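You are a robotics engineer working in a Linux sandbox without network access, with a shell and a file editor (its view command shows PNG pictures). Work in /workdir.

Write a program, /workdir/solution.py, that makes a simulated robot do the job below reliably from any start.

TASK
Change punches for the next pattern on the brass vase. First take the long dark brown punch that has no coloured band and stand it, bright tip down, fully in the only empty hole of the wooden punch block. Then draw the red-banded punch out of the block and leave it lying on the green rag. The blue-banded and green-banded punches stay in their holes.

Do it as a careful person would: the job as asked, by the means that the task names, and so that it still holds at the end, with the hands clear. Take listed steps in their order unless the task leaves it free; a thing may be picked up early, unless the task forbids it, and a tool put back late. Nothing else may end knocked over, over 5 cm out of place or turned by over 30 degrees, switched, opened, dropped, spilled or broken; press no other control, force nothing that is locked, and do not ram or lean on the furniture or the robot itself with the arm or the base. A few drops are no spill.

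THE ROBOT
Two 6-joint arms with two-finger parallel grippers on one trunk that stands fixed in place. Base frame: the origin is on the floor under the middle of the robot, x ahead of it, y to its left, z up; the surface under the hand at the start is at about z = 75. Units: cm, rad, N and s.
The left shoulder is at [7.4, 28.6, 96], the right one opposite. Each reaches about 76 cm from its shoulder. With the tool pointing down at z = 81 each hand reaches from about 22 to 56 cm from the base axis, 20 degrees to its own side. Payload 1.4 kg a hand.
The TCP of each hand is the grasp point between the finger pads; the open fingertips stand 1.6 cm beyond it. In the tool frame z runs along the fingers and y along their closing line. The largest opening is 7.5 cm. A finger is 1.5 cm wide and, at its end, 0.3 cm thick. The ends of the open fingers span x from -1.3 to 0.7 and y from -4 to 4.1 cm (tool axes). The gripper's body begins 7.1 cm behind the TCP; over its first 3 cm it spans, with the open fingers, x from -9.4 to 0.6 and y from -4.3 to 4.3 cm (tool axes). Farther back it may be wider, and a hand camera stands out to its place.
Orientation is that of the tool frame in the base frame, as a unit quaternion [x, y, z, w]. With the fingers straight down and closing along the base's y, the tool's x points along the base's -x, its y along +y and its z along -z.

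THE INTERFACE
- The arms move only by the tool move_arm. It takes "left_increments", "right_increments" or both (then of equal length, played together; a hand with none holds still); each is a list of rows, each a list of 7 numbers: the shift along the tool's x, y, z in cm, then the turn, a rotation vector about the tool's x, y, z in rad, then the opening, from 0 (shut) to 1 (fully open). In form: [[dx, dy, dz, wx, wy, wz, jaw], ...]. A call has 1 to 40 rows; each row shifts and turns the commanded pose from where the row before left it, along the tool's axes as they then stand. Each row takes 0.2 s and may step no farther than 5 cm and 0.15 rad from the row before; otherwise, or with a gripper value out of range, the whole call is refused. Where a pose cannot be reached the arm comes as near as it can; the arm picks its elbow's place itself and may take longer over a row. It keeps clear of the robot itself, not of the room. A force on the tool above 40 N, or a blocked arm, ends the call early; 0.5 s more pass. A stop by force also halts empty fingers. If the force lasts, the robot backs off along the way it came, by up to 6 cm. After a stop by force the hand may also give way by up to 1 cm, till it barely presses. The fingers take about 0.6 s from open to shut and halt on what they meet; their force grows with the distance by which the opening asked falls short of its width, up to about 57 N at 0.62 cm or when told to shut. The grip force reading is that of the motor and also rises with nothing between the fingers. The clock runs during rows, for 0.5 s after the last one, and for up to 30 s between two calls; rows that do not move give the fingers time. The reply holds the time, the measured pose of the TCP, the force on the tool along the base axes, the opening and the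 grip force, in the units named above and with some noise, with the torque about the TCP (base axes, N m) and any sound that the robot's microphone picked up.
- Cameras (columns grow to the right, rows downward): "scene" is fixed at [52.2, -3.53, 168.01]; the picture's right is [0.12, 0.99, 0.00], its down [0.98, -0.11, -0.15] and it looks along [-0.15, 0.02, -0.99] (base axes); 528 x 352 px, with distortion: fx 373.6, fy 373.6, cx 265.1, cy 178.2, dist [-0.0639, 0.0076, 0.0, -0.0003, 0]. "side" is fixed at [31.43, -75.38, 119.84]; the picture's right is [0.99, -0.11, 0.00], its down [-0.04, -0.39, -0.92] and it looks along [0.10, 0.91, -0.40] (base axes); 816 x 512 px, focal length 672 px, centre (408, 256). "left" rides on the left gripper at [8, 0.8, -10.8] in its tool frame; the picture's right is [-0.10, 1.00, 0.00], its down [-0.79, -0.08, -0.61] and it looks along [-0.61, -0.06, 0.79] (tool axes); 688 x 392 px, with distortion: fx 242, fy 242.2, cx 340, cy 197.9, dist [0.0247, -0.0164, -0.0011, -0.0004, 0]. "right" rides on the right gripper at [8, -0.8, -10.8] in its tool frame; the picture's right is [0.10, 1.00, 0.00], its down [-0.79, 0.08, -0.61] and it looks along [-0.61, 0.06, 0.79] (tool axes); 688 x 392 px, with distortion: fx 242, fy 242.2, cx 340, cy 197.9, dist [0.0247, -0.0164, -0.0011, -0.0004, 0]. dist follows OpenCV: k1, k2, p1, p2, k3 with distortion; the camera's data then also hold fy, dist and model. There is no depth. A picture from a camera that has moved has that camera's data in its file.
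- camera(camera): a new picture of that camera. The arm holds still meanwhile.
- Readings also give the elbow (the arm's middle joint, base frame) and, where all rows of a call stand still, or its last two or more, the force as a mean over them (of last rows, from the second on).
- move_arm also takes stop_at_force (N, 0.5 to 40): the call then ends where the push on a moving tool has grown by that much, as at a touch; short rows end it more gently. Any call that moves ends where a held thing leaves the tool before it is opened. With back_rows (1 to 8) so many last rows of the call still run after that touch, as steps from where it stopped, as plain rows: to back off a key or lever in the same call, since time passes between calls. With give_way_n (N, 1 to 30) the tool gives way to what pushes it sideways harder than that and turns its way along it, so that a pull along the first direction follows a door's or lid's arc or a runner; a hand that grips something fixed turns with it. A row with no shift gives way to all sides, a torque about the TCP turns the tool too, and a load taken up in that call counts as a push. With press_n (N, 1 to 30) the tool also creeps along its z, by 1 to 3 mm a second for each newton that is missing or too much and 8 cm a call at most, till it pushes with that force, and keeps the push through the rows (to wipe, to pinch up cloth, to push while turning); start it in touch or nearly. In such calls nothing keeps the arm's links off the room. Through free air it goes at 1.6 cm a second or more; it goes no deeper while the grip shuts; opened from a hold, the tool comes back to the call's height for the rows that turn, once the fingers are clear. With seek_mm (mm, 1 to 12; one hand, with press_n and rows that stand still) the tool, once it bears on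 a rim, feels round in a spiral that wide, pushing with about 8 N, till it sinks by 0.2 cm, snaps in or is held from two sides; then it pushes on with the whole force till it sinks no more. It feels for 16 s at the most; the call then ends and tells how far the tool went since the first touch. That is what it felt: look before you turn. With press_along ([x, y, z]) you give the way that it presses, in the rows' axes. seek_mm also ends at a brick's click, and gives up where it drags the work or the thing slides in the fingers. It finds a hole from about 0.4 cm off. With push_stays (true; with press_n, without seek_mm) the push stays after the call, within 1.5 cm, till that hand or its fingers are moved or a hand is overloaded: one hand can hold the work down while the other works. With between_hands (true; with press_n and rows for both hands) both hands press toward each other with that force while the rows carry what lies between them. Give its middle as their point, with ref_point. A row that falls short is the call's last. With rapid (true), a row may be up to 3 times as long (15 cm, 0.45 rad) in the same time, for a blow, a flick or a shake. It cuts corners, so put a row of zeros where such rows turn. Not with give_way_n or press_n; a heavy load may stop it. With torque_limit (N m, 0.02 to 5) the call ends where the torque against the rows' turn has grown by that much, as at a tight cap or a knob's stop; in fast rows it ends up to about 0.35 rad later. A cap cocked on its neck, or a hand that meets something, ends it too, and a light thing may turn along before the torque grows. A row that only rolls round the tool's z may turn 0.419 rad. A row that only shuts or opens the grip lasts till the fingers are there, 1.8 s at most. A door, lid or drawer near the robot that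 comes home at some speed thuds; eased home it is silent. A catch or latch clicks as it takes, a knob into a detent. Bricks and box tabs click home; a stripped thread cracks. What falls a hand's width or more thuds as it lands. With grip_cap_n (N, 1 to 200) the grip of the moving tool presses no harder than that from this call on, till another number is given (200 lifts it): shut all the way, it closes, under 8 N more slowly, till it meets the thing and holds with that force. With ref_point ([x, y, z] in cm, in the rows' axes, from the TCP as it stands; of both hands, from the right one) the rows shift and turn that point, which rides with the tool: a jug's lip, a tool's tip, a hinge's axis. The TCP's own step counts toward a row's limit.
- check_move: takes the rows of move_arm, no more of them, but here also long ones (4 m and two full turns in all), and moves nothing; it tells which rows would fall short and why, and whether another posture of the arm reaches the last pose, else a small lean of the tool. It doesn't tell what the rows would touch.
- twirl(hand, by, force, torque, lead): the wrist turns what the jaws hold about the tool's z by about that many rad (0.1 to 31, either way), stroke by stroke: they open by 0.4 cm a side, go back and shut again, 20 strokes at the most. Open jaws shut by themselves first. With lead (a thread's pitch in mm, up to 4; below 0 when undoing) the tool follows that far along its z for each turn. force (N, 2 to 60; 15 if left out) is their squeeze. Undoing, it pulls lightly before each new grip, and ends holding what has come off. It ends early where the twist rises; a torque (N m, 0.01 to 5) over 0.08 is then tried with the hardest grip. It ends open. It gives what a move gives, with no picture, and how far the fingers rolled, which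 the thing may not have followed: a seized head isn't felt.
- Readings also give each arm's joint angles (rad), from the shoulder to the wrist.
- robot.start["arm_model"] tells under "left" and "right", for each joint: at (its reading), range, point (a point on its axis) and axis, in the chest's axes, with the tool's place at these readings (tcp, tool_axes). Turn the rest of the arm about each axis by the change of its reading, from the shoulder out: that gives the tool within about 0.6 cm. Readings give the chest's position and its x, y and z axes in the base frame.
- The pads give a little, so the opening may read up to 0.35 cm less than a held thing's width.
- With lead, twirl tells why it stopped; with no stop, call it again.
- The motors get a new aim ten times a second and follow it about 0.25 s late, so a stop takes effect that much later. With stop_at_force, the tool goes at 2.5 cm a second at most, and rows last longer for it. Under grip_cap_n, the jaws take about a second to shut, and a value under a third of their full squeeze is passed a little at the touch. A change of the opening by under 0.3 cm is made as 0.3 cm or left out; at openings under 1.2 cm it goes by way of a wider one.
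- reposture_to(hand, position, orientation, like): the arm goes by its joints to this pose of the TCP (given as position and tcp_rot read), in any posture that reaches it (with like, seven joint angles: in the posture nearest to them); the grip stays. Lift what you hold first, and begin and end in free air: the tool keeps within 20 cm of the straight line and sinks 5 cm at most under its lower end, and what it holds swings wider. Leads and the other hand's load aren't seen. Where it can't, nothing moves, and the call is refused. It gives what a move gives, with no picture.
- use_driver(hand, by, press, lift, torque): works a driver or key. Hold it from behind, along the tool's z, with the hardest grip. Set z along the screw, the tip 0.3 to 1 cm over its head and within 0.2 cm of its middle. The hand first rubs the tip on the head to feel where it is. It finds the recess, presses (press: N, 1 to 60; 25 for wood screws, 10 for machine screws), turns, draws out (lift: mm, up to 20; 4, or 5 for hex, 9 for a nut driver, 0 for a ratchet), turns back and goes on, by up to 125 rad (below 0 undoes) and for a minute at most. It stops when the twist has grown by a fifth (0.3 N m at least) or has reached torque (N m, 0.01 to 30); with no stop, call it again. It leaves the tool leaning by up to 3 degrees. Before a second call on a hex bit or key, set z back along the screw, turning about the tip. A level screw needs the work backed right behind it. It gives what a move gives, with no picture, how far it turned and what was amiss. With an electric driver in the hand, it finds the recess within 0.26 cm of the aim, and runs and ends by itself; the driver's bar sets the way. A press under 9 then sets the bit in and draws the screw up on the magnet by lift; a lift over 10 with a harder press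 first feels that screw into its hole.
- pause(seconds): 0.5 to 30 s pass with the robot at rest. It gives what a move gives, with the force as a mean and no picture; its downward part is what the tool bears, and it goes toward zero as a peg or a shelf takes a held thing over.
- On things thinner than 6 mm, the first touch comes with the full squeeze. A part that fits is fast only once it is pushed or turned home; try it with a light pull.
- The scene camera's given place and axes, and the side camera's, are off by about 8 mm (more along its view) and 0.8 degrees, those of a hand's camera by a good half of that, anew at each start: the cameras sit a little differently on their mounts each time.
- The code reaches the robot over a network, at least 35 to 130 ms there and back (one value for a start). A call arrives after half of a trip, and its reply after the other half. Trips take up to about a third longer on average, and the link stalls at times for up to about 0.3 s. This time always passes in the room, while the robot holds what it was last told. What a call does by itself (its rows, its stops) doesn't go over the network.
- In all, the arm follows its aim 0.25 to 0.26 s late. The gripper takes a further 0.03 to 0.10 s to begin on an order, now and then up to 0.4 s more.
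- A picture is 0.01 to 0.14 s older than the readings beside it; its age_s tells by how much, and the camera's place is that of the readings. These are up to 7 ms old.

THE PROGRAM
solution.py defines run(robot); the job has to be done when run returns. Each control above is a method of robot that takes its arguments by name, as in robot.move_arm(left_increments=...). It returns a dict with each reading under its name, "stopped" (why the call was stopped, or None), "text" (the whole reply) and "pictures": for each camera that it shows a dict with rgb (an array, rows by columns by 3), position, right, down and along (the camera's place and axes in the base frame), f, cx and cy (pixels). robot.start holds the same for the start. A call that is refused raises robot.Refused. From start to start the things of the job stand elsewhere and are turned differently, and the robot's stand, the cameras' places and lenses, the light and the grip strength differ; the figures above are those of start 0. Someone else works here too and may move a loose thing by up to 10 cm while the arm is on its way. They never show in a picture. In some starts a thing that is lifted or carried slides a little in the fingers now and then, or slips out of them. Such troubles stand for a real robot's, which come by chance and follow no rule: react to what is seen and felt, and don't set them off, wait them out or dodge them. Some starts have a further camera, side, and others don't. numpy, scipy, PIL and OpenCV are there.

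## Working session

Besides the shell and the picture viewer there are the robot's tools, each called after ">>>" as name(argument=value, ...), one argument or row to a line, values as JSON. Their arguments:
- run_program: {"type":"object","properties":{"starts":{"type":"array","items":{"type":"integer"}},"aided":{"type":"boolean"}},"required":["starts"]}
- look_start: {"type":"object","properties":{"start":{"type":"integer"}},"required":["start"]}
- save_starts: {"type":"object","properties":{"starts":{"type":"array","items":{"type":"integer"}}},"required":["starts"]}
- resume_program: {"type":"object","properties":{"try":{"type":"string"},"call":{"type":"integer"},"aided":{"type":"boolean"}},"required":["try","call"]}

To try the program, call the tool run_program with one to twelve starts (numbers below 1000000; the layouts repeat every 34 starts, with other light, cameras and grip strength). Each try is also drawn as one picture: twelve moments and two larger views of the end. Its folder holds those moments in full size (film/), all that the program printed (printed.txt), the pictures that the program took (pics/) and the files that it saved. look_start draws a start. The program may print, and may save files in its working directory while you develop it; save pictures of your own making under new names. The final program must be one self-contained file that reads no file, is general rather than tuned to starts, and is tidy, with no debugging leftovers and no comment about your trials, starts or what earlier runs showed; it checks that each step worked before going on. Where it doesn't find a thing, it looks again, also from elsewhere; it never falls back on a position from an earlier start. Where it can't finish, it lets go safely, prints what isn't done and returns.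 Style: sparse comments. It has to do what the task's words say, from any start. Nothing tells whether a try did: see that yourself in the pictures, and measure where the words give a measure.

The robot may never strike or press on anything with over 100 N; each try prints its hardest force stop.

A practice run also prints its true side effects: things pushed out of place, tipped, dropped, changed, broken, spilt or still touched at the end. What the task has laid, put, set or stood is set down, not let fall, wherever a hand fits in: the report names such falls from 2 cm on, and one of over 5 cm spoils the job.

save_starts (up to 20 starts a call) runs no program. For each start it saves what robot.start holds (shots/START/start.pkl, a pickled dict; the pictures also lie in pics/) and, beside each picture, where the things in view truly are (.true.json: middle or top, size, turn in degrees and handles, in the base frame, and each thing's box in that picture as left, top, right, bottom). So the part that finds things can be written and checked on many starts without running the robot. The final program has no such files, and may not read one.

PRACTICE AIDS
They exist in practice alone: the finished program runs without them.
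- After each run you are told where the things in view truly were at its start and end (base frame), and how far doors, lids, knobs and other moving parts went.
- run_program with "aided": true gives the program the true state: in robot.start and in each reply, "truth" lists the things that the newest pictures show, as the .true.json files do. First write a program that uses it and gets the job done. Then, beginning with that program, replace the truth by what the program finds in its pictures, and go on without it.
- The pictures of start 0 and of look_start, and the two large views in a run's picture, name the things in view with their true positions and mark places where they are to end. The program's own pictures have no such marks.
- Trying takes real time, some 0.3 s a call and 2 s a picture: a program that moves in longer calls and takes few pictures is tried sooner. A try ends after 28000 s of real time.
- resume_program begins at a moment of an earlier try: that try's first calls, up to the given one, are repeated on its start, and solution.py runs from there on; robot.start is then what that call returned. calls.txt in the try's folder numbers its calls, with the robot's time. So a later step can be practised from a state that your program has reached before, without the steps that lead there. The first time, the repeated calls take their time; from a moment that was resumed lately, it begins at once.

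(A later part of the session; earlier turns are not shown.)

```bash
cd /workdir && cat vision.py
```

```text
class View:
    """A picture with its camera. Colours are log ratios to the colour of the bench top."""

    def __init__(self, picture, tint=None, shift=0.0, wobble=0.08, hidden=()):
        """wobble is how far the camera's axes may be off; hidden are convex bodies that block the view."""
        self.eye = np.array(picture["position"], float) + shift
        self.axes = np.array([picture["right"], picture["down"], picture["along"]], float)
        self.lens = np.array([[picture["f"], 0, picture["cx"]], [0, picture.get("fy", picture["f"]), picture["cy"]],
                              [0, 0, 1]], float)
        self.dist = np.array(picture.get("dist", np.zeros(5)), float)
        self.wobble = wobble
        logs = np.log(cv2.GaussianBlur(np.asarray(picture["rgb"], np.float32), (0, 0), 0.7) + 4)
        mask = np.zeros(logs.shape[:2], np.uint8)
        for body in hidden:
            cv2.fillConvexPoly(mask, cv2.convexHull(np.int32(self.pixels(body))), 1)
        logs[cv2.dilate(mask, np.ones((7, 7))) > 0] = np.nan
        maps = [logs.mean(2), logs[..., 0] - logs[..., 1], logs[..., 2] - logs[..., 1]]
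        if tint is None:
            bench = np.mgrid[36:70:0.5, -40:40:0.5, BENCH:BENCH + 1].reshape(3, -1).T
            seen = np.stack([self.at(m, bench) for m in maps], 1)
            seen = seen[np.isfinite(seen[:, 0])]
            tint = np.median(seen[seen[:, 0] > np.percentile(seen[:, 0], 75) - 0.5], 0)
        self.tint = tint
        self.light, self.red, self.blue = (m - t for m, t in zip(maps, tint))
        self.steel = -self.light - 2 * np.clip(-self.blue - 0.05, 0, 0.25)
        self.shade = -np.minimum(np.exp(-self.steel), 1.3)
        self.wood = np.clip(self.red - 0.6 * self.blue - np.clip(-1.6 * self.blue - 2.4 * self.red, 0, None)
                            - 2 * np.clip(self.blue + 0.03, 0, None), 0.05, 0.33)

    def pixels(self, points):
        local = (points - self.eye) @ self.axes.T
        x, y = np.moveaxis(np.clip(local[..., :2] / np.maximum(local[..., 2:], 1e-3), -2, 2), -1, 0)
        k1, k2, p1, p2, k3 = self.dist
        r2 = np.minimum(x * x + y * y, 3.5)
        gain = 1 + r2 * (k1 + r2 * (k2 + r2 * k3))
        bent = np.stack([x * gain + 2 * p1 * x * y + p2 * (r2 + 2 * x * x),
                         y * gain + 2 * p2 * x * y + p1 * (r2 + 2 * y * y)], -1)
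        return bent * self.lens.diagonal()[:2] + self.lens[:2, 2]

    def ground(self, pixel, height):
        flat = cv2.undistortPoints(np.array(pixel, float).reshape(1, 1, 2), self.lens, self.dist)
        ray = unit(np.r_[flat.ravel(), 1] @ self.axes)
        return self.eye + ray * (height - self.eye[2]) / min(ray[2], -0.05)

    def at(self, image, points):
        return sample(image, self.pixels(points))

    def per_cm(self, point):
        return self.lens[0, 0] / np.linalg.norm(point - self.eye)

    def register(self, seen, block):
        """Moves the camera so that the block as it is seen falls on the block as it is known."""
        self.eye, self.axes = block.point(seen.local(self.eye)), self.axes @ seen.axes @ block.axes.T


def sample(image, pixels):
    return ndimage.map_coordinates(image, [pixels[..., 1], pixels[..., 0]], order=1, cval=np.nan)


def typical(values):
    values = values[np.isfinite(values)]
    return np.median(values) if len(values) else np.nan


def sheet(middle, u, v, half, scale):
    """A square grid of points, columns along u and rows along v."""
    steps = np.arange(-round(half * scale), round(half * scale) + 1) / scale
    return middle + steps[None, :, None] * u + steps[:, None, None] * v


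def edge(view, image, points, along, outward, weight=1.0, inset=0.0):
    """Places where an image is expected to fall off outward: image, pixels, normals and weight."""
    pixels = view.pixels(points)
    normals = unit((view.pixels(points + 0.01 * along) - pixels)[:, ::-1] * [1, -1] + 1e-12)
    normals *= np.sign(((view.pixels(points + 0.01 * outward) - pixels) * normals).sum(1))[:, None]
    return image, pixels - inset * normals, normals, weight


def fit_edges(outline, spread, reaches):
    """Fits the parameters of outline(x), which start at zero, to the edges in the pictures.

    Returns them with, for each part of the outline, which of its visible points lie on an edge."""
    spread = np.array(spread, float)
    x = np.zeros(len(spread))
    for reach in reaches:
        parts = outline(x)
        steps = np.arange(-reach - 2, reach + 2.1, 0.5)
        profiles = np.vstack([sample(image, px[:, None] + steps[:, None] * n[:, None]) for image, px, n, _ in parts])
        inside = np.isfinite(profiles[:, np.abs(steps) < 3]).all(1)
        fall = np.nan_to_num(-2 * ndimage.gaussian_filter1d(profiles, 1.6, order=1, truncate=2.5))
        peak = (fall * np.exp(-0.4 * (steps / reach) ** 2))[:, 3:-3].argmax(1) + 3
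        a, b, c = (fall[np.arange(len(fall)), peak + k] for k in (-1, 0, 1))
        offset = steps[peak] + 0.5 * np.clip(0.5 * (a - c) / np.minimum(a - 2 * b + c, -1e-6), -1, 1)
        weight = np.concatenate([np.full(len(px), w) for _, px, _, w in parts]) * inside * np.clip(b / 0.02 - 1, 0, 1)
        pixels, normals = (np.vstack([part[k] for part in parts]) for k in (1, 2))
        J = np.stack([((np.vstack([part[1] for part in outline(x + d)]) - pixels) * normals).sum(1) * 1e3
                      for d in np.diag(1e-3 * spread)], 1)
        change = np.zeros(len(x))
        for tolerance in np.geomspace(2 * reach, max(0.3 * reach, 0.8), 6):
            residual = offset - J @ change
            w = 0.5 * weight / (1 + (residual / tolerance) ** 2) ** 2
            change = np.linalg.solve((J.T * w) @ J + np.eye(len(x)), (J.T * w) @ offset - x / spread)
        x = x + change * spread
    good = (weight > 0) & (np.abs(offset - J @ change) < 1.3)
    ends = np.cumsum([len(part[1]) for part in parts])[:-1]
    return x, [g[seen] for g, seen in zip(np.split(good, ends), np.split(inside, ends))]


def share(groups, least=8):
    flags = np.concatenate(groups)
    return flags.sum() / max(len(flags), least)


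def mount_shift(view, arm):
    """How far a hand's camera sits from its given place, in the tool frame, as the fingers show."""

    def outline(x):
        parts = []
        for side in (-1, 1):
            for k, z in enumerate((np.linspace(1.2, -5.4, 23), np.linspace(1.2, -2.5, 10))):
                points, onward = (arm.p + (finger_edges(arm.width, side, z + d)[k] - x) @ arm.R.T for d in (0, 0.1))
                parts.append(edge(view, view.steel, points, onward - points, (1 - 2 * k) * side * arm.R[:, 1]))
            end = np.array([[FINGER_FRONT, side * (arm.width / 2 + y), 1.38] for y in (0.1, 0.15, 0.2)])
            parts.append(edge(view, view.steel, arm.p + (end - x) @ arm.R.T, arm.R[:, 1], arm.R[:, 0]))
        return parts

    x, good = fit_edges(outline, [0.5] * 3, [20, 12, 6, 3, 2])
    return x if share(good) > 0.7 else np.zeros(3)


class Camera:
    def __init__(self, robot, name, arm=None):
        self.robot, self.name, self.arm = robot, name, arm
        view = View(robot.start["pictures"][name])
        self.tint = view.tint
        self.shift = mount_shift(view, arm) if arm else np.zeros(3)

    def look(self):
        picture, arm = self.robot.camera(camera=self.name)["pictures"][self.name], self.arm
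        if not arm:
            return View(picture, self.tint, self.shift, 0.015)
        bodies = [np.array(list(product((-9.8, 0.9), (-5.2, 5.2), (-12, -5.5))))]
        for side in (-1, 1):
            front, back = finger_edges(arm.width, side, np.array([1.6, -3, -5.5, -8]))
            bodies.append(np.vstack([front, back, np.c_[front[:, 0], back[:, 1:]]]))
        return View(picture, self.tint, arm.R @ self.shift, 0.08, [arm.p + body @ arm.R.T for body in bodies])


def block_outline(view, block, eye):
    """The silhouette, then the rims of the holes, as seen from eye (in the block's own axes)."""
    middle, half, axis = -UP * BLOCK_SIZE / 2, BLOCK_SIZE / 2, np.eye(3)
    points, along, outward = [], [], []
    for (i, j), a, b in product(combinations(range(3), 2), (-1, 1), (-1, 1)):
        if (a * (eye - middle)[i] > half[i]) != (b * (eye - middle)[j] > half[j]):
            k = 3 - i - j
            for s in np.arange(0.5 - half[k], half[k] - 0.4, 0.5):
                points.append(middle + (a * axis[i] + b * axis[j]) * half + s * axis[k])
                along.append(axis[k])
                outward.append(a * axis[i] + b * axis[j])
    parts = [edge(view, view.wood, block.point(np.array(points)), along @ block.axes.T, outward @ block.axes.T,
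                  inset=0.8)]
    outward = np.repeat(np.r_[axis[:2], -axis[:2]], 4, 0)
    along = np.cross(UP, outward)
    rim = HOLE_WIDTH * (outward / 2 + along * np.tile([-0.3, -0.1, 0.1, 0.3], 4)[:, None])
    return parts + [edge(view, view.shade, block.point(hole + rim), along @ block.axes.T, outward @ block.axes.T)
                    for hole in HOLES]


def fit_block(view, block):
    """Refines a block on its edges, and tells how well they agree."""
    spread = [3, 3, 20 * view.wobble, view.wobble, view.wobble, 0.3]
    for reaches, used in ((view.per_cm(block.top) * np.array([1.3, 0.9, 0.6]), 1), ([4, 3, 2, 2], None)):
        guess, eye = block, block.local(view.eye)

        def moved(x):
            return Block(guess.top + x[:3], turn(x[3:]) @ guess.axes)

        x, good = fit_edges(lambda x: block_outline(view, moved(x), eye)[:used], spread, np.maximum(reaches, 2))
        block = moved(x)
    return block, min(share(good[:1], 60), share(good[1:], 24) + 0.25)


def find_block(view, expected=None):
    """The block as this camera sees it, or None."""
    row = expected.row if expected else 90.0
    mask = cv2.morphologyEx(np.uint8(view.wood > 0.2), cv2.MORPH_OPEN, np.ones((3, 3)))
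    _, _, stats, middles = cv2.connectedComponentsWithStats(cv2.morphologyEx(mask, cv2.MORPH_CLOSE, np.ones((7, 7))))
    reward = np.float32((mask - 0.4) * np.isfinite(view.wood))

    def misfit(x):
        hull = cv2.convexHull(np.int32(8 * view.pixels(Block.level(x, 5 * x[2]).corners())))
        return -cv2.sumElems(reward * cv2.fillConvexPoly(np.zeros_like(mask), hull, 1, shift=3))[0]

    guesses = [np.r_[expected.top[:2], row / 5]] if expected else []
    for area, pixel in sorted(zip(stats[1:, 4], middles[1:].tolist()), reverse=True)[:5]:
        place = view.ground(pixel, BENCH + 4)
        whole = cv2.contourArea(cv2.convexHull(np.float32(view.pixels(Block.level(place, row).corners()))))
        if 15 < place[0] < 75 and abs(place[1]) < 50 and 0.3 * whole < area < 2 * whole:
            guesses.append(min((np.r_[place[:2], (row + a) / 5] for a in range(-90, 90, 15)), key=misfit))
    best, best_quality = None, 0.6
    for x in guesses:
        x = minimize(misfit, x, method="Nelder-Mead",
                     options={"initial_simplex": x + np.r_[[[0, 0, 0]], 1.5 * np.eye(3)], "maxfev": 70}).x
        block, quality = fit_block(view, Block.level(x, row + (5 * x[2] - row + 90) % 180 - 90))
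        if quality > best_quality:
            best, best_quality = block, quality
        if best_quality > 0.8:
            break
    note("block", round(best_quality, 2))
    return best


def band_colour(view, points):
    """The colour of the band that covers a good part of these points, or None."""
    red, blue = view.at(view.red, points), view.at(view.blue, points)
    votes = {"red": (red > 0.5) & (blue > -0.25), "blue": (blue > 0.35) & (red < -0.15),
             "green": (red < -0.3) & (blue < -0.08)}
    colour = max(votes, key=lambda name: votes[name].mean())
    return colour if votes[colour].mean() > 0.15 else None


def hole_contents(view, block):
    """For each hole "empty" or the kind of punch that stands in it; None where that is unclear."""
    found, up = [], block.axes[:, 2]
    for index, hole in enumerate(block.point(HOLES)):
        side = unit(np.cross(up, view.eye - hole))
        wood = typical(view.at(view.steel, hole + 1.9 * np.r_[block.axes.T[:2], -block.axes.T[:2]]))
        mouth = typical(view.at(view.steel, sheet(hole, *block.axes.T[:2], 0.5, 6)))
        behind = np.max([typical(view.at(view.steel, sheet(hole + 2 * np.cross(up, side) + k * side,
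                                                           *block.axes.T[:2], 0.3, 10))) for k in (-0.5, 0, 0.5)])
        band = sheet(block.seated("dark", index).point(BAND_MIDDLE), side, up, 0.9, 6)
        plain = "dark" if behind > wood + 0.4 else "empty" if behind < wood + 0.25 < mouth else None
        found.append(band_colour(view, band) or (plain if np.isfinite(view.at(view.red, band)).all() else None))
        note("hole", np.array([mouth - wood, behind - wood]), found[-1])
    return found


def punch_outline(view, punch, first, last):
    """Both flanks between two distances from the tip, then the ends of the dark shaft."""
    s = np.linspace(first, last, 24)
    side = unit(np.cross(punch.axis, punch.middle - view.eye))
    parts = [edge(view, view.shade, punch.point(s) + sign * np.interp(s, *PUNCH_TAPER)[:, None] * side, punch.axis,
                  sign * side) for sign in (-1, 1)]
    bulge = PUNCH_RADIUS * abs(punch.axis @ unit(punch.point(punch.length) - view.eye))
    across = np.array([-0.12, -0.04, 0.04, 0.12])[:, None] * side
    for end, sign, shown in ((BRIGHT_TIP, -1, first <= 2), (punch.length - 0.15 + bulge, 1, last >= punch.length - 1)):
        parts.append(edge(view, view.shade, punch.point(end) + across, side, sign * punch.axis, float(shown)))
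    return parts


def fit_punch(views, guess, spread, lean, first=1.7, last=None, reach=0.8):
    """Refines a punch on its edges, and tells how well they agree.

    spread (cm) and lean (rad) say, by axis, how far the guess may be off."""
    last = last or guess.length - 0.6

    def moved(x):
        axis = turn(x[3:]) @ guess.axis
        return Punch(guess.kind, guess.middle + x[:3] - axis * guess.length / 2, axis)

    reaches = np.maximum(views[0].per_cm(guess.middle) * reach * np.array([1, 0.6, 0.4, 0.2]), 2)
    x, good = fit_edges(lambda x: [part for view in views for part in punch_outline(view, moved(x), first, last)],
                        np.r_[spread, lean], reaches)
    return moved(x), min(share(good[i:i + 2], 20) for i in range(0, len(good), 4))


def fit_lying(view, guess, reach=0.8):
    return fit_punch([view], guess, [2, 2, 0.2], [view.wobble / 2, view.wobble / 2, 0.2], reach=reach)


def dark_bars(view, middle, u, v, half, scale, angles, length, count=1, brown=False):
    """The best dark bars on a plane, as (score, middle, direction); angles are from u toward v."""
    grid = sheet(middle, u, v, half + length / 2 + 2, scale)
    images = np.float32(np.dstack([view.at(view.steel, grid), view.at(view.red, grid)]))
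    images = cv2.GaussianBlur(images, (3, 3), 0.15 * scale)
    size, flank, span = len(grid), round(1.1 * scale), round(length * scale) | 1
    centre, found = (size - 1) / 2, []
    outside = np.linalg.norm(grid - middle, axis=-1) > half
    for angle in angles:
        M = cv2.getRotationMatrix2D((centre, centre), float(angle), 1)
        steel, red = cv2.split(cv2.warpAffine(images, M, (size, size), borderValue=(np.nan, np.nan)))
        ridge = steel - np.maximum(np.roll(steel, flank, 0), np.roll(steel, -flank, 0))
        ridge = np.clip(np.nan_to_num(ridge), -0.1, 0.5)
        inner, outer = (cv2.boxFilter(ridge, -1, (n, 1), normalize=False) for n in (span, span + 2 * round(2 * scale)))
        score = (inner - 0.7 * (outer - inner)) / span + 0.02 * cv2.blur(np.nan_to_num(steel), (span, 1))
        if brown:
            score *= np.clip(cv2.blur(np.clip(np.nan_to_num(red), -0.4, 0.2), (span, 1)) / 0.08, 0.2, 1)
        score[outside] = -1
        direction = u * np.cos(np.radians(angle)) + v * np.sin(np.radians(angle))
        across = v * np.cos(np.radians(angle)) - u * np.sin(np.radians(angle))
        for _ in range(count):
            _, top, _, (column, row) = cv2.minMaxLoc(score)
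            found.append((top, middle + ((column - centre) * direction + (row - centre) * across) / scale, direction))
            cv2.circle(score, (column, row), round(4 * scale), -1, -1)
    kept = []
    for bar in sorted(found, key=lambda bar: -bar[0]):
        if len(kept) < count and all(np.linalg.norm(bar[1] - other[1]) > 3 for other in kept):
            kept.append(bar)
    return kept


def find_lying(view, kind, near, half, block):
    """The punch of this kind that lies on the bench within half of a place, or None."""
    length = Punch(kind, near, UP).length
    bars = dark_bars(view, np.r_[near[:2], BENCH + PUNCH_RADIUS], heading(0), heading(90), half, 4 if half > 20 else 6,
                     np.arange(0, 180, 3), length - BRIGHT_TIP, 5, kind == "dark")
    heads = block.point(np.array(list(product((-9.5, 9.5), (-2.5, 2.5), (0, 9)))))
    screens = [cv2.convexHull(np.float32(view.pixels(body))) for body in (block.corners(), heads)]
    for score, middle, direction in bars:
        if score < 0.15 or any(cv2.pointPolygonTest(hull, view.pixels(middle).tolist(), False) > 0 for hull in screens):
            continue
        shaft = middle + np.linspace(-4.5, 4.5, 37)[:, None] * direction
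        red, blue = view.at(view.red, shaft), view.at(view.blue, shaft)
        banded = np.sum((red > max(typical(red) + 0.25, 0.3)) & (blue > -0.25)) >= 2
        brown = 0.07 < typical(red) < 0.35 and typical(blue) > -0.1
        note("bar", round(score, 2), middle, np.array([typical(red), typical(blue)]), banded)
        if not (banded and typical(red) < 0.12 if kind == "red" else brown and not banded):
            continue
        fits = [fit_lying(view, Punch(kind, middle - axis * (length + BRIGHT_TIP) / 2, axis))
                for axis in (direction, -direction)]
        punch, quality = max(fits, key=lambda fit: fit[1] + taper(view, fit[0]))
        note("fits", np.array([[q, taper(view, f)] for f, q in fits]).ravel())
        if quality > 0.65:
            return Punch(kind, np.r_[punch.tip[:2], BENCH + PUNCH_RADIUS], punch.axis * [1, 1, 0])
    return None


def taper(view, punch):
    """By how much the shaft looks slimmer at its tip end than at its head end."""
    across = np.linspace(-1.1, 1.1, 23)[:, None] * unit(np.cross(punch.axis, punch.middle - view.eye))
    dark = np.exp(typical(view.at(view.light, punch.point(np.linspace(4, 10, 20))[:, None] + across[8:15])))
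    widths = []
    for s in (np.linspace(1.6, 2.6, 6), punch.length - np.linspace(0.7, 1.7, 6)):
        strip = np.exp(view.at(view.light, punch.point(s)[:, None] + across))
        ground = np.linspace(strip[:, 0], strip[:, -1], 23, axis=1)
        cover = (ground - strip) / np.maximum(ground - dark, 0.05)
        widths.append(typical(0.1 * np.clip(2 * cover - 0.5, 0, 1).sum(1)))
    return np.nan_to_num(widths[1] - widths[0])


def find_upright(views, guess, half, first, last):
    """A punch that hangs or stands near a guess, and how well its edges agree."""
    middle, normals, misses = guess.point((first + last) / 2), [guess.axis], [[0, 0]]
    for view in views:
        side = unit(np.cross(guess.axis, middle - view.eye))
        score, place, axis = dark_bars(view, middle, guess.axis, side, half, 10, np.arange(-21, 21.1, 1.5),
                                       last - first, brown=guess.kind == "dark")[0]
        normals.append(unit(np.cross(axis, place - view.eye)))
        misses.append(np.array([place - middle, -guess.axis]) @ normals[-1])
        note("upright", round(score, 2), place - middle, axis)
    shift, lean = np.linalg.lstsq(normals, misses, rcond=0.1)[0].T
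    axis = unit(guess.axis + lean)
    punch = Punch(guess.kind, middle + shift - axis * (first + last) / 2, axis)
    if first < 2:
        punch.tip = punch.point(shaft_end(views, punch, BRIGHT_TIP, -1) - BRIGHT_TIP)
    return fit_punch(views, punch, [0.3, 0.3, 0.2], [0.05, 0.05, 0.01], first, last, 0.5)


def shaft_end(views, punch, near, way):
    """How far from the tip the dark shaft ends, going one way (-1 or 1) along it."""
    ends = near + np.arange(-3, 3, 0.1)
    inside, beyond = (np.array([np.nan_to_num(view.at(view.shade, punch.point(ends[:, None] + way * steps)), nan=-0.5)
                                for view in views]) for steps in (-np.arange(0.1, 2.5, 0.1), np.arange(0.1, 0.5, 0.1)))
    return ends[np.argmax((np.minimum(inside.mean(2), inside[..., :4].mean(2)) - beyond.mean(2)).sum(0))]


def stands_home(view, block, hole):
    """Whether the head of the dark punch is as low as it is with the tip on the floor of the hole."""
    seated = block.seated("dark", hole)
    punch, _ = find_upright([view], seated, 1.3, HOLE_DEPTH + 0.6, seated.length - 1.2)
    head = punch.point(shaft_end([view], punch, seated.length + 1, 1))
    note("head", block.local(head), _)
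    return block.local(head)[2] < seated.length - HOLE_DEPTH + 1.2


class Rag:
    def __init__(self, grid, mask, whole):
        """mask tells which points of the grid, two to a cm, the rag covers."""
        self.origin, self.points, self.whole = grid[0, 0], grid[mask], whole
        self.depth = (ndimage.distance_transform_edt(mask) - ndimage.distance_transform_edt(~mask)) / 2

    def inside(self, points):
        """How far points lie within the rag's outline."""
        return np.nan_to_num(sample(self.depth, 2 * (points - self.origin)[..., :2]), nan=-20)


def find_rag(view):
    grid = sheet(np.array([55, -5, BENCH + 1]), heading(0), heading(90), 50, 2)
    red, light = view.at(view.red, grid), view.at(view.light, grid)
    mask = cv2.morphologyEx(np.uint8((red < -0.11) & (light > -0.75)), cv2.MORPH_OPEN, np.ones((3, 3)))
    labels, count = ndimage.label(cv2.morphologyEx(mask, cv2.MORPH_CLOSE, np.ones((7, 7))))
    patches = [ndimage.binary_fill_holes(labels == label) for label in range(1, count + 1)]
    patches = [patch for patch in patches
               if ndimage.distance_transform_edt(patch).max() > 5 and typical(light[patch]) > -0.45]
    if not patches:
        return None
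    patch = max(patches, key=np.sum)
    return Rag(grid, patch, np.isfinite(red[ndimage.binary_dilation(patch, iterations=2)]).all())
```

```bash
cd /workdir && cat job.py
```

```text
Grasp = namedtuple("Grasp", "flip lean along opening")
PINCH = np.array([0.0, 0.0, 1.0])
# With the tip on the camera's side and the hand leaning, the wrist can bring the punch upright.
STANDING_GRASPS = [Grasp(180, *rest) for rest in product((18, 13, 24), (9.3, 8.4, 10.3, 11.2), (3.8, 2.6))]
PLAIN_GRASPS = [Grasp(*all_four) for all_four in product((0, 180), (0, 12, -12, 24, -24),
                                                         (7, 5.5, 8.5, 4.2, 10, 11), (3.8, 2.6))]
PARKING = {"left": ([26, 42, 100], 20), "right": ([26, -45, 100], -20)}
SEARCH_SPOTS = [(38, -14), (56, -16), (40, 12), (42, -36), (58, 6), (42, 32)]


def grasp_pose(punch, grasp):
    """Where the pinch point of the fingers goes, and the tool axes."""
    return punch.point(grasp.along), pointing(bearing(-punch.axis) + grasp.flip, 90 + grasp.lean)


def level_axes(held, azimuth, roll=0.0):
    """Tool axes that hold the punch level from above, its tip toward azimuth."""
    axis = -heading(azimuth)
    side = turn(np.radians(roll) * axis) @ heading(azimuth + 90)
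    both = (frame(axis, sign * side) @ frame(held.axis, [0, 1, 0]).T for sign in (-1, 1))
    return min(both, key=lambda R: R[2, 2])


def upright_axes(held, azimuth):
    """Tool axes that hold the punch tip down, the fingers toward azimuth and the camera beneath."""
    return frame(UP, heading(azimuth + 90)) @ frame(held.axis, [0, 1, 0]).T


class Job:
    def __init__(self, robot):
        self.left, self.right = Arm(robot, "left"), Arm(robot, "right")
        self.cameras = {arm: Camera(robot, arm.side, arm) for arm in (self.left, self.right)}
        self.scene = Camera(robot, "scene")
        self.block = self.rag = self.overview = self.last_place = None
        self.contents = [None] * len(HOLES)
        self.stood = self.laid = self.lost_block = False

    # Moving without touching anything

    def clearance(self, arm, q, opening, held=None, floor=-np.inf, but=None):
        """The least gap to the known things, for a stack of postures; but is a hole to leave out."""
        other = self.left if arm is self.right else self.right
        things = [other.balls(other.q[None], other.width, other.held)[0]]
        balls = arm.balls(q, opening, held)
        centres = balls[..., :3]
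        gaps = [centres[..., 2] - floor,
                box_distance(centres - (CHEST_LOW + CHEST_HIGH) / 2, (CHEST_HIGH - CHEST_LOW) / 2)]
        if self.block:
            gaps.append(self.block.distance(centres))
            things += [self.block.seated(kind, hole).balls(1.0)[4:] for hole, kind in enumerate(self.contents)
                       if kind != "empty" and hole != but]
        things = np.vstack(things)
        gaps.append([(cdist(some, things[:, :3]) - things[:, 3]).min(1) for some in centres])
        return (np.min(gaps, 0) - balls[..., 3]).min(1)

    def rate(self, arm, poses, point, shifts, opening, held=None, floor=-np.inf, but=None):
        """The clearance of each pose (place, axes) over all shifts; -inf where the arm cannot reach."""
        places, R = (np.array(column) for column in zip(*poses))
        gaps = np.full(len(R), np.inf)
        for shift in shifts:
            open_ = np.flatnonzero(gaps > -np.inf)
            if len(open_):
                q, reached = arm.postures((places + shift - R @ point)[open_], R[open_])
                gaps[open_] = np.where(reached, np.minimum(gaps[open_], self.clearance(arm, q, opening, held, floor, but)),
                                       -np.inf)
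        return gaps

    def travel(self, arm, p, R):
        """Goes to a pose, or as near as the arm gets, by the shortest way that keeps clear."""
        goal = arm.postures(np.array([p], float), R[None])[0][0]
        if np.abs(goal - arm.q).max() < 0.03:
            return
        floor = BENCH + (3 if self.block else 13)
        lifts = np.outer([4, 9, 15], UP)
        ups, downs = ([[]] + [[q] for q in arm.shifted(end, lifts)] for end in (arm.q, goal))
        routes = [up + down + [goal] for up, down in product(ups, downs)]
        for up, down in zip(ups[1:], downs[1:]):
            routes += [up + [via] + down + [goal]
                       for via in arm.shifted((up[0] + down[0]) / 2, np.array([[0, 0, 8], [-8, 0, 8], [-8, 0, 0]]))]
        best, best_room = None, -1.5
        for route, path in sorted(((route, arm.path(arm.q, route, 2)) for route in routes), key=lambda way: len(way[1])):
            gaps = self.clearance(arm, path, max(arm.opening, arm.width), arm.held, floor)
            gone = np.arange(len(path))
            room = (gaps - np.minimum(3, np.minimum(gaps[0] + 0.4 * gone, gaps[-1] + 0.4 * gone[::-1]))).min()
            if room > best_room:
                best, best_room = route, room
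            if room > -0.3:
                break
        note("route", best and len(best), round(best_room, 2))
        if best is None:
            raise Setback(f"there is no clear way for the {arm.side} arm")
        arm.play(*best, step=2 if arm.held else 3)

    def park(self, *arms):
        for arm in arms:
            place, azimuth = PARKING[arm.side]
            self.travel(arm, place, pointing(azimuth, 80))

    # Looking

    def watch(self, arm, target, azimuths, elevations=(31, 40, 50, 62)):
        """A view of a target from the first of these directions that the hand can take."""
        poses = [(target - distance * pointing(azimuth, elevation)[:, 2], pointing(azimuth, elevation + 16))
                 for azimuth, elevation, distance in product(azimuths, elevations, (27, 30, 33, 37))]
        if not arm.held:
            arm.opening = 5.5
        free = np.flatnonzero(self.rate(arm, poses, CAMERA_PLACE, [0.0], arm.opening, arm.held, BENCH + 5) > 2.5)
        if not len(free):
            return None
        place, R = poses[free[0]]
        self.travel(arm, place - R @ CAMERA_PLACE, R)
        return self.cameras[arm].look()

    def views(self, hint):
        """The overview, then ever more views from the hands: of the hint, then of all the bench."""
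        yield self.overview
        for x, y in ([] if hint is None else [hint[:2]]) + SEARCH_SPOTS:
            arm, idle = (self.left, self.right) if y > 5 else (self.right, self.left)
            self.park(idle)
            ahead = bearing(np.array([x, y]) - arm.pivots[0, :2])
            view = self.watch(arm, np.array([x, y, BENCH]), ahead + np.array([0, -30, 30]), (60, 70, 50, 40))
            if view:
                yield view

    def see_block(self, arm, hole, swings):
        """A view from a hand and the block as it shows there; swings are directions from the row."""
        target = self.block.top if hole is None else self.block.point(HOLES[hole])
        view = self.watch(arm, target, self.block.row + np.array(swings))
        return view, view and find_block(view, self.block)

    def place_block(self, arm, seen):
        """A hand's angles read some degrees wrong; the block, which stands level, shows by how much."""
        row = self.block.row if abs(seen.row - self.block.row) < 10 else seen.row
        self.block = Block.level(arm.p - turn(np.radians(row) * UP) @ seen.local(arm.p), row)
        note(arm.side, "sees block", self.block.top, round(seen.row, 1), "raw", seen.top, "tilt", seen.axes[:2, 2] * 57)

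    def two_views(self, arm, hole, *directions):
        """Views of a hole from two sides, with their cameras registered to the block."""
        views = []
        for swings in directions:
            view, seen = self.see_block(arm, hole, swings)
            if not seen:
                self.lost_block = True
                raise Setback("the block is not to be seen")
            if not views:
                self.place_block(arm, seen)
            view.register(seen, self.block)
            views.append(view)
        return views

    def take_overview(self):
        self.park(self.right, self.left)
        self.overview = self.scene.look()
        self.rag = find_rag(self.overview)

    def locate_block(self):
        """Finds the block; True if the overview shows it."""
        self.take_overview()
        for view in self.views(self.block and self.block.top):
            seen = find_block(view, self.block)
            if seen:
                self.block, self.lost_block = Block.level(seen.top, seen.row), False
                note("scene block", seen.top, seen.row)
                self.park(self.left)
                return view is self.overview
        raise Setback("the block is not to be seen")

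    def survey(self):
        """Finds the block and what stands in it."""
        from_above = self.locate_block()
        top = self.block.top
        for swing in (-85, -65, -100, -50):
            view, seen = self.see_block(self.right, None, swing + np.array([0, 10, 20, 30]))
            contents = hole_contents(view, seen) if seen else [None]
            if None not in contents:
                break
        else:
            raise Setback("the holes of the block are not clear to see")
        self.contents = contents
        self.place_block(self.right, seen)
        if from_above and np.linalg.norm(self.block.top - top) < 4:
            self.scene.shift += self.block.top - top
            self.overview.eye += self.block.top - top
            self.rag = find_rag(self.overview)
        self.stood = "dark" in contents and stands_home(view, seen, contents.index("dark"))

    def locate(self, kind):
        """A punch that lies on the bench, and the view that shows it."""
        for view in self.views(self.last_place):
            punch = find_lying(view, kind, np.array([48, -5, BENCH]), 40, self.block)
            if punch:
                note("located", punch.middle, bearing(-punch.axis))
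                return punch, view
        raise Setback(f"the {kind} punch is not to be seen")

    def locate_rag(self):
        parts = []
        for view in self.views(self.rag and self.rag.points.mean(0)):
            parts += filter(None, [find_rag(view)])
            if parts and (parts[-1].whole or parts[-1].depth.max() > 3.5):
                break
        if not parts:
            raise Setback("the rag is not to be seen")
        self.rag = max(parts, key=lambda rag: rag.depth.max())

    # Picking up and laying down

    def rate_grasps(self, punch, grasps):
        gaps = np.zeros(len(grasps))
        for opening in {grasp.opening for grasp in grasps}:
            these = [i for i, grasp in enumerate(grasps) if grasp.opening == opening]
            gaps[these] = self.rate(self.right, [grasp_pose(punch, grasps[i]) for i in these], PINCH, [0.0, 3 * UP], opening)
        if self.rag:
            gaps = np.minimum(gaps, [max(-self.rag.inside(punch.point(np.array([grasp.along])))[0] - grasp.opening / 2, 0.2)
                                     for grasp in grasps])
        return gaps

    def choose_grasp(self, punch):
        for grasps, least in [(STANDING_GRASPS, 1.0)] * (punch.kind == "dark") + [(PLAIN_GRASPS, -0.5)]:
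            gaps = self.rate_grasps(punch, grasps)
            strain = np.abs(np.array(grasps) - grasps[0]) @ [0, 0.03, 0.25, 0.4]
            best = np.argmax(np.where(gaps > least, np.minimum(gaps, 2.5) - strain, -np.inf))
            if gaps[best] > least:
                note("grasp", grasps[best], round(gaps[best], 2))
                return grasps[best]
        raise Setback(f"there is no room to grasp the {punch.kind} punch")

    def grip(self, punch, place):
        """Shuts the fingers on a punch whose point at place lies between the pads."""
        arm = self.right
        opening = arm.opening
        arm.set_opening(0)
        if not 0.85 < arm.width < 1.7:
            arm.set_opening(opening)
            raise Setback(f"the fingers missed the {punch.kind} punch")
        arm.relax()
        axis = punch.axis @ arm.R * [1, 0, 1]
        arm.held = Punch(punch.kind, place - (arm.p + arm.R @ place - punch.tip) @ punch.axis * unit(axis), axis)

    def pick(self, punch):
        arm, camera = self.right, self.cameras[self.right]
        self.park(self.left)
        self.last_place = punch.middle
        grasp = self.choose_grasp(punch)
        for _ in range(4):
            place, R = grasp_pose(punch, grasp)
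            arm.opening = 3.8
            self.travel(arm, place + 8.5 * UP - R @ PINCH, R)
            punch = find_lying(camera.look(), punch.kind, punch.middle, 12, self.block)
            if not punch:
                raise Setback("the punch is no longer where it was")
            note("close look", punch.middle, bearing(-punch.axis))
            grasp = self.choose_grasp(punch)
            new_place, new_R = grasp_pose(punch, grasp)
            if np.linalg.norm(new_place - place) < 3 and np.linalg.norm(turn_vector(new_R @ R.T)) < 0.3:
                break
        else:
            raise Setback("the punch does not stay in one place")
        arm.opening = grasp.opening
        arm.servo(new_place + 3 * UP, new_R, PINCH, 0.4, 2)
        seen, quality = fit_lying(camera.look(), punch, 1.2)
        note("low look", seen.middle, bearing(-seen.axis), quality)
        if quality < 0.55:
            raise Setback("the punch is no longer where it was")
        punch = Punch(punch.kind, np.r_[seen.tip[:2], punch.tip[2]], seen.axis * [1, 1, 0])
        place, R = grasp_pose(punch, grasp)
        arm.servo(place + 2 * UP, R, PINCH, 0.25, 2)
        arm.sink(place - 2 * UP, R, PINCH)
        self.grip(punch, PINCH)
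        arm.nudge(arm.p + 3 * UP, R)

    def set_down(self, place, R, check=None):
        """Lays the held punch with its middle over a place."""
        arm, middle = self.right, self.right.held.middle
        self.travel(arm, place + 7 * UP - R @ middle, R)
        if check:
            check()
        arm.servo(place + 3 * UP, R, middle, 0.5, 2)
        if not arm.sink(place - 3 * UP, R, middle):
            raise Setback("there is nothing under the punch")
        self.last_place = place
        self.release()

    def release(self):
        arm = self.right
        arm.held = None
        arm.set_opening(2.9)
        arm.nudge(arm.p - 6 * arm.R[:, 2], arm.R)

    def lay_aside(self):
        """Lays the held punch on the bare bench so that it can be grasped for standing."""
        arm, held = self.right, self.right.held
        here = held.placed(arm.p, arm.R).middle
        # Nearer to the robot than the block stands, the bench may end.
        spots = [np.array([x, y, BENCH + PUNCH_RADIUS]) for x, y in product(self.block.top[0] + np.arange(-6, 7, 3),
                                                                             self.block.top[1] + np.arange(-36, -12, 3))]
        options = [Punch(held.kind, spot + heading(azimuth) * held.length / 2, -heading(azimuth))
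                   for spot, azimuth in product(spots, (90, 105, 120, 135, 270, 285, 300, 315))]
        rag = [-self.rag.inside(punch.balls()[:, :3]).max() if self.rag else 9 for punch in options]
        poses = [(punch.middle, level_axes(held, bearing(-punch.axis))) for punch in options]
        gaps = np.minimum.reduce([
            rag, self.rate(arm, poses, held.middle, [0.0, 3 * UP], 2.9, held),
            self.rate(arm, [grasp_pose(punch, STANDING_GRASPS[0]) for punch in options], PINCH, [0.0, 5 * UP], 3.8)])
        gaps[[not (rag[i] > 0) for i in range(len(rag))]] = -np.inf
        turns = [min(angle_between(punch.axis, heading(azimuth)) for azimuth in (110, 290)) for punch in options]
        best = np.argmax(np.minimum(gaps, 5) - 0.06 * np.linalg.norm([place - here for place, _ in poses], axis=1)
                         - 0.03 * np.array(turns))
        note("lay aside", options[best].middle, bearing(-options[best].axis), gaps[best])
        if gaps[best] < 1:
            raise Setback("there is no room to lay the punch down")
        self.set_down(*poses[best])

    def lay_on_rag(self):
        arm, held = self.right, self.right.held
        if not self.rag:
            self.take_overview()
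        if not (self.rag and self.rag.depth.max() > 3.5):
            self.locate_rag()
        spots = self.rag.points[::5] * [1, 1, 0] + (BENCH + 1.5) * UP
        along = np.linspace(-0.5, 0.5, 9)[:, None] * held.length
        options = sorted(((min(depth, 3.0), spot.tolist(), azimuth) for azimuth in range(0, 360, 10) for spot, depth in
                          zip(spots, self.rag.inside(spots[:, None] + along * heading(azimuth)).min(1))), reverse=True)[:160]
        options = list(product(options, (0, -12, 12, -24, 24)))
        poses = [(np.array(spot), level_axes(held, azimuth, roll)) for (_, spot, azimuth), roll in options]
        gaps = self.rate(arm, poses, held.middle, [-UP, 4 * UP], 2.9, held)
        scores = [depth - 0.03 * abs(roll) + 0.2 * self.rag.inside(np.array([spot]))[0] for (depth, spot, _), roll in options]
        best = np.argmax(np.where(gaps > 1, scores, -np.inf))
        note("lay on rag", options[best], gaps[best])
        if gaps[best] <= 1:
            raise Setback("the rag is out of reach")
        place, R = poses[best]

        def check():
            view, axis = self.cameras[arm].look(), R @ held.axis
            beneath = place + along[:, None] * axis + np.array([-2.2, -1.6, 1.6, 2.2])[:, None] * np.cross(UP, axis)
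            red = view.at(view.red, beneath)
            note("rag beneath", np.mean(red[np.isfinite(red)] < -0.08), np.isfinite(red).mean())
            if share([red[np.isfinite(red)] < -0.08]) < 0.6:
                self.rag = None
                raise Setback("the rag is no longer where it was")

        self.set_down(place, R, check)

    # Standing a punch in the block and drawing one out

    def insertion_axes(self):
        """Tool axes with which the held punch can go into the empty hole, or None."""
        arm, hole = self.right, self.contents.index("empty")
        swings = np.arange(-100, 21, 5)
        poses = [(self.block.seated("dark", hole).tip, upright_axes(arm.held, self.block.row + swing)) for swing in swings]
        gaps = self.rate(arm, poses, arm.held.tip, [0.0, 12 * UP], 2.9, floor=BENCH)
        best = np.argmax(np.minimum(gaps, 2) - 0.02 * np.abs(swings + 10))
        note("insertion", swings[best], round(gaps[best], 2))
        return poses[best][1] if gaps[best] > 0.8 and poses[best][1][2, 2] > -0.65 else None

    def measure_held(self, hole, half):
        """Learns how the held punch hangs and where the block stands; returns how far the belief was off."""
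        arm = self.right
        guess = arm.held.placed(arm.p, arm.R)
        believed = self.block.local(guess.tip)
        views = self.two_views(self.left, hole, (-143, -150, -135, -157), (-88, -98, -108, -78))
        pinch = arm.p + arm.R @ PINCH
        near = Punch("dark", self.block.point(believed), guess.axis) if half < 2 else guess
        punch, quality = find_upright(views, near, half, 1.7, (pinch - guess.tip) @ guess.axis - 1.6)
        note("held", self.block.local(punch.tip) - believed, "off hole", punch.tip - self.block.point(HOLES[hole]), punch.axis * 57, round(quality, 2))
        if quality < 0.55:
            raise Setback("the held punch is not clear to see")
        surprise = np.linalg.norm((self.block.local(punch.tip) - believed) * [1, 1, 0.5])
        offset = (pinch - punch.point((pinch - punch.tip) @ punch.axis)) * [1, 1, 0]
        self.block = Block(self.block.top + offset, self.block.axes)
        arm.held = punch.relative(arm.p - offset, arm.R)
        note("block by hand", self.block.top, "held", arm.held.tip, arm.held.axis * 57)
        return surprise

    def insert(self, R):
        arm, hole = self.right, self.contents.index("empty")
        self.park(self.left)
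        self.travel(arm, self.block.point(HOLES[hole] + 9 * UP) - R @ arm.held.tip, R)
        for attempt in range(5):
            surprise = self.measure_held(hole, 1.8 if attempt else 4)
            mouth, held = self.block.point(HOLES[hole]), arm.held.placed(arm.p, arm.R)
            if np.linalg.norm((held.tip - mouth)[:2]) > 4 or angle_between(held.axis, UP) > 15:
                return
            R = turn(np.cross(held.axis, UP)) @ arm.R
            if not attempt:
                arm.servo(np.r_[mouth[:2], held.tip[2]], R, arm.held.tip, 0.8, 1)
            arm.servo(mouth + 1.2 * UP, R, arm.held.tip, 0.2, 3)
            if attempt and surprise < 0.45:
                break
        for _ in range(2):
            arm.sink(mouth - (HOLE_DEPTH + 1.5) * UP, R, arm.held.tip)
            depth = (mouth - arm.p - arm.R @ arm.held.tip)[2]
            note("depth", depth)
            if not 1 < depth < HOLE_DEPTH - 0.7:
                break
        if depth < HOLE_DEPTH - 1.5:
            self.lift(max(depth, 0) + 3)
            raise Setback("the punch did not go into the hole")
        self.contents[hole] = "dark"
        self.release()

    def lift(self, height):
        arm = self.right
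        p, R = arm.p, arm.R
        for rise in np.linspace(0, height, int(height / 1.6) + 2)[1:]:
            arm.nudge(p + rise * UP, R)

    def draw(self, hole):
        arm, pads = self.right, np.array([0.0, 0.0, 0.5])
        views = self.two_views(arm, hole, (-88, -80, -72), (-45, -38, -52, -30))
        seated = self.block.seated(self.contents[hole], hole)
        shaft, along = (HOLE_DEPTH + 0.6, seated.length - 1.2), seated.length - 2.5
        punch, quality = find_upright(views, seated, 1.3, *shaft)
        note("to draw", punch.point(along), punch.axis * 57, quality)
        if quality < 0.55:
            punch = seated
        options = list(product(np.arange(-130, -19, 5), (16, 21, 26)))
        poses = [(punch.point(along), pointing(self.block.row + swing, dip)) for swing, dip in options]
        gaps = self.rate(arm, poses, pads, [0.0, 7 * UP], 3.3, floor=BENCH, but=hole)
        best = np.argmax(np.minimum(gaps, 1.5) - np.abs(np.array(options) - [-85, 16]) @ [0.01, 0.05])
        note("draw", options[best], gaps[best])
        if gaps[best] < 0:
            raise Setback(f"there is no room to grasp the {punch.kind} punch")
        R = poses[best][1]
        across, onward = R[:, 1], R[:, 2]
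        arm.opening = 3.3
        self.travel(arm, punch.point(along) - R @ pads - 6.5 * onward, R)
        aside = (punch.point(along) - seated.point(along)) @ across
        for short in (3.0, 0.0):
            view = self.cameras[arm].look()
            seen, quality = find_upright([view], punch, 2.2, *shaft)
            colour = band_colour(view, seen.point(np.linspace(-1.8, 1.8, 30) + BAND_MIDDLE))
            off = (seen.point(along) - punch.point(along)) @ across
            note("standing", round(off, 2), seen.axis * 57, quality, colour)
            if quality < 0.5 or (colour or "dark") != punch.kind:
                raise Setback(f"the {punch.kind} punch is not where it was")
            punch = Punch(punch.kind, punch.tip + off * across, punch.axis)
            arm.servo(punch.point(along) - short * onward, R, pads, 0.25, 2)
        # The pads will set a leaning punch straight, so they shut over the middle of its hole.
        arm.servo(punch.point(along) - aside * across, R, pads, 0.3, 1)
        self.grip(punch, pads)
        self.lift(HOLE_DEPTH + 2.5)
        self.contents[hole] = "empty"

    # The job

    def next_step(self):
        held = self.right.held
        if held and held.kind == "red":
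            self.lay_on_rag()
        elif held:
            if self.lost_block:
                self.locate_block()
            R = self.insertion_axes()
            self.lay_aside() if R is None else self.insert(R)
        else:
            self.survey()
            if "dark" not in self.contents:
                if "empty" not in self.contents:
                    raise Setback("no hole is empty")
                self.pick(self.locate("dark")[0])
            elif not self.stood:
                self.draw(self.contents.index("dark"))
            elif "red" in self.contents:
                self.draw(self.contents.index("red"))
            else:
                punch, view = self.locate("red")
                rag = find_rag(view)
                depths = rag.inside(punch.balls()[:, :3]) if rag else [-np.inf]
                note("on rag", depths)
                self.laid = np.percentile(depths, 25) > -0.5
                if not self.laid:
                    self.pick(punch)


def run(robot):
    job = Job(robot)
    setbacks = 0
    for _ in range(40):
        try:
            job.next_step()
        except Setback as why:
            print(f"Setback: {why}.")
            setbacks += 1
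        if job.laid or setbacks > 4:
            break
    job.park(job.right, job.left)
    print("Done" if job.laid else "NOT DONE")
```

```bash
cd /workdir && cat t1.py rp.py note.py devlog.py mk.sh mont.py; ls runs | tail -8
```

```text
from rp import *
for run in('007_start14','007_start3'):
    r=Replay(run); ix=r.shots('left','insert')
    for pair in(ix[:1],ix[1:3],ix[3:5]):
        V=[]; VERBOSE[0]=False
        for i in pair:
            v=r.view(i); b=r.block(); s=find_block(v,b); v.register(s,b); V.append(v); print('   ',i,s.top-b.top,fit_block(r.view(i),s)[1])
        VERBOSE[0]=True
        c=np.array(r.truth['dark chasing punch']['centre']); g=Punch('dark',c-6.25*UP+[1.5,-1.5,1.],UP)
        p,q=find_upright(V,g,4,1.7,7.7); print(p.middle-c,p.axis*57,q)
    for i in r.shots('left','survey')[1:6]:
        VERBOSE[0]=False; v=r.view(i); s=find_block(v,r.block()); print(i,hole_contents(v,s),end=' '); VERBOSE[0]=True;core.note=lambda *a:a[0]=='head' and print(*a); stands_home(v,s,0)
# replay helpers: views from a logged run
from core import *
import core,mont
np.set_printoptions(precision=2,suppress=True,linewidth=200)
class Replay:
    def __init__(s,run):
        s.start,s.L=mont.load(run); s.J=Job(s)
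    def camera(s,camera): return s.L[s.i-1][2]
    def view(s,i):
        s.i=i; name=s.L[i-1][1]['camera']; s.truth={t['name']:t for t in s.start.get('truth',[])}
        for n,k,r,_ in s.L[:i]:
            for t in r.get('truth',[]): s.truth[t['name']]=t
            if n=='move_arm': s.J.left.read(r); s.J.right.read(r)
        s.rgb=s.L[i-1][2]['pictures'][name]['rgb']
        return (s.J.scene if name=='scene' else s.J.cameras[getattr(s.J,name)]).look()
    def block(s):
        t=s.truth['wooden punch block']; return Block.level(np.array(t['centre']),t['yaw']%180)
    def shots(s,name,within=''): return [i+1 for i,c in enumerate(s.L) if c[0]=='camera' and c[1]['camera']==name and within in '<'.join(c[3])]
def overlay(rgb,parts,k=3,box=None):
    im=cv2.resize(np.uint8(255*(rgb/255.)**.7),None,fx=k,fy=k,interpolation=cv2.INTER_CUBIC)
    P=np.vstack([p[1] for p in parts])
    for x,y in P: cv2.circle(im,(int((x+.5)*k),int((y+.5)*k)),1,(0,255,255),-1)
    x0,y0,x1,y1=box or (*np.int32(np.maximum(P.min(0)-20,0)),*np.int32(P.max(0)+20))
    return im[y0*k:y1*k,x0*k:x1*k]

VERBOSE = [True]
def note(*a):
    if VERBOSE[0]: print('      .', *a)

import pickle as _pk, sys as _sys, builtins as _b
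np.set_printoptions(precision=2, suppress=True, linewidth=250)
_T = []
def _log(*a):
    _T.append(' '.join(f'{x:.2f}' if isinstance(x, float) else str(x) for x in a).replace('np.float64', '').replace('np.int64', ''))
def note(*a): _log('      .', *a)
def print(*a): _log('!!!', *a); _b.print(*a)
class Recorder:
    def __init__(s, robot):
        s.r = robot; s.start = robot.start; s.Refused = robot.Refused; s.calls = []; s.n = 0
        s.truth = {t['name']: t for t in robot.start.get('truth', [])}
    def __getattr__(s, name):
        def call(**k):
            r = getattr(s.r, name)(**k)
            for t in r.get('truth', []): s.truth[t['name']] = t
            f = _sys._getframe(1); st = []
            while f and len(st) < 6 and f.f_code.co_name not in ('run', '<module>', 'next_step'):
                st.append(f.f_code.co_name); f = f.f_back
            s.calls.append((name, k, r, st))
            i = len(s.calls)
            if name == 'move_arm':
                a = 'left' if 'left_increments' in k else 'right'
                odd = [l for l in r['text'].split('\n') if not l.startswith(('left_', 'right_', 'chest', 't:', 'truth')) and 'joints allow' not in l]
                _log(f"   #{i} {a[0]} {'<'.join(st[1:5])} n={len(k[a+'_increments'])} t={r['t']} {r[a+'_position']} F{r[a+'_force']} w={r[a+'_grip_width']}", *['ODD ' + o[:250] for o in odd])
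            elif name == 'camera':
                _log(f"   #{i} camera {k['camera']} {'<'.join(st[1:4])}", *[f"{n[:4]}{s.truth[n]['centre']} {s.truth[n]['yaw']:.0f} {s.truth[n]['tilt']}" for n in ('dark chasing punch', 'red-banded punch', 'wooden punch block') if any(t['name'] == n for t in r.get('truth', []))])
            return r
        return call
_run = run
def run(robot):
    rec = Recorder(robot)
    try: _run(rec)
    finally:
        _pk.dump((robot.start, rec.calls), open('log.pkl', 'wb')); open('trace.txt', 'w').write('\n'.join(_T) + '\n')
#!/bin/bash
cd /workdir
cat head.py note.py motion.py vision.py job.py > core.py
if [ "$1" = final ]; then cat head.py motion.py vision.py job.py | grep -v '^\s*note(' > solution.py; else cat core.py devlog.py > solution.py; fi
import pickle,sys,glob,numpy as np,cv2
from PIL import Image
def montage(ims,cols,w,labels=None,out='m0.png'):
    h=max(int(im.shape[0]*w/im.shape[1]) for im in ims); rows=-(-len(ims)//cols)
    W=np.zeros((rows*h,cols*w,3),np.uint8)
    for i,im in enumerate(ims):
        r=cv2.resize(im,(w,int(im.shape[0]*w/im.shape[1])),interpolation=cv2.INTER_AREA if w<im.shape[1] else cv2.INTER_CUBIC)
        if labels: cv2.putText(r,labels[i],(4,14),0,.45,(255,255,0),1)
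        W[i//cols*h:i//cols*h+r.shape[0],i%cols*w:i%cols*w+w]=r
    Image.fromarray(W).save(out)
def load(run):
    return pickle.load(open(glob.glob(f'runs/{run}*/log.pkl')[0],'rb'))
if __name__=='__main__':
    st,L=load(sys.argv[1]); ix=list(map(int,sys.argv[4:]))
    montage([L[i-1][2]['pictures'][L[i-1][1]['camera']]['rgb'] for i in ix],int(sys.argv[2]),int(sys.argv[3]),[f"{i} {L[i-1][1]['camera']}" for i in ix])
003_start14
004_start14
004_start3
005_start14
005_start3
006_start14
007_start14
007_start3
```

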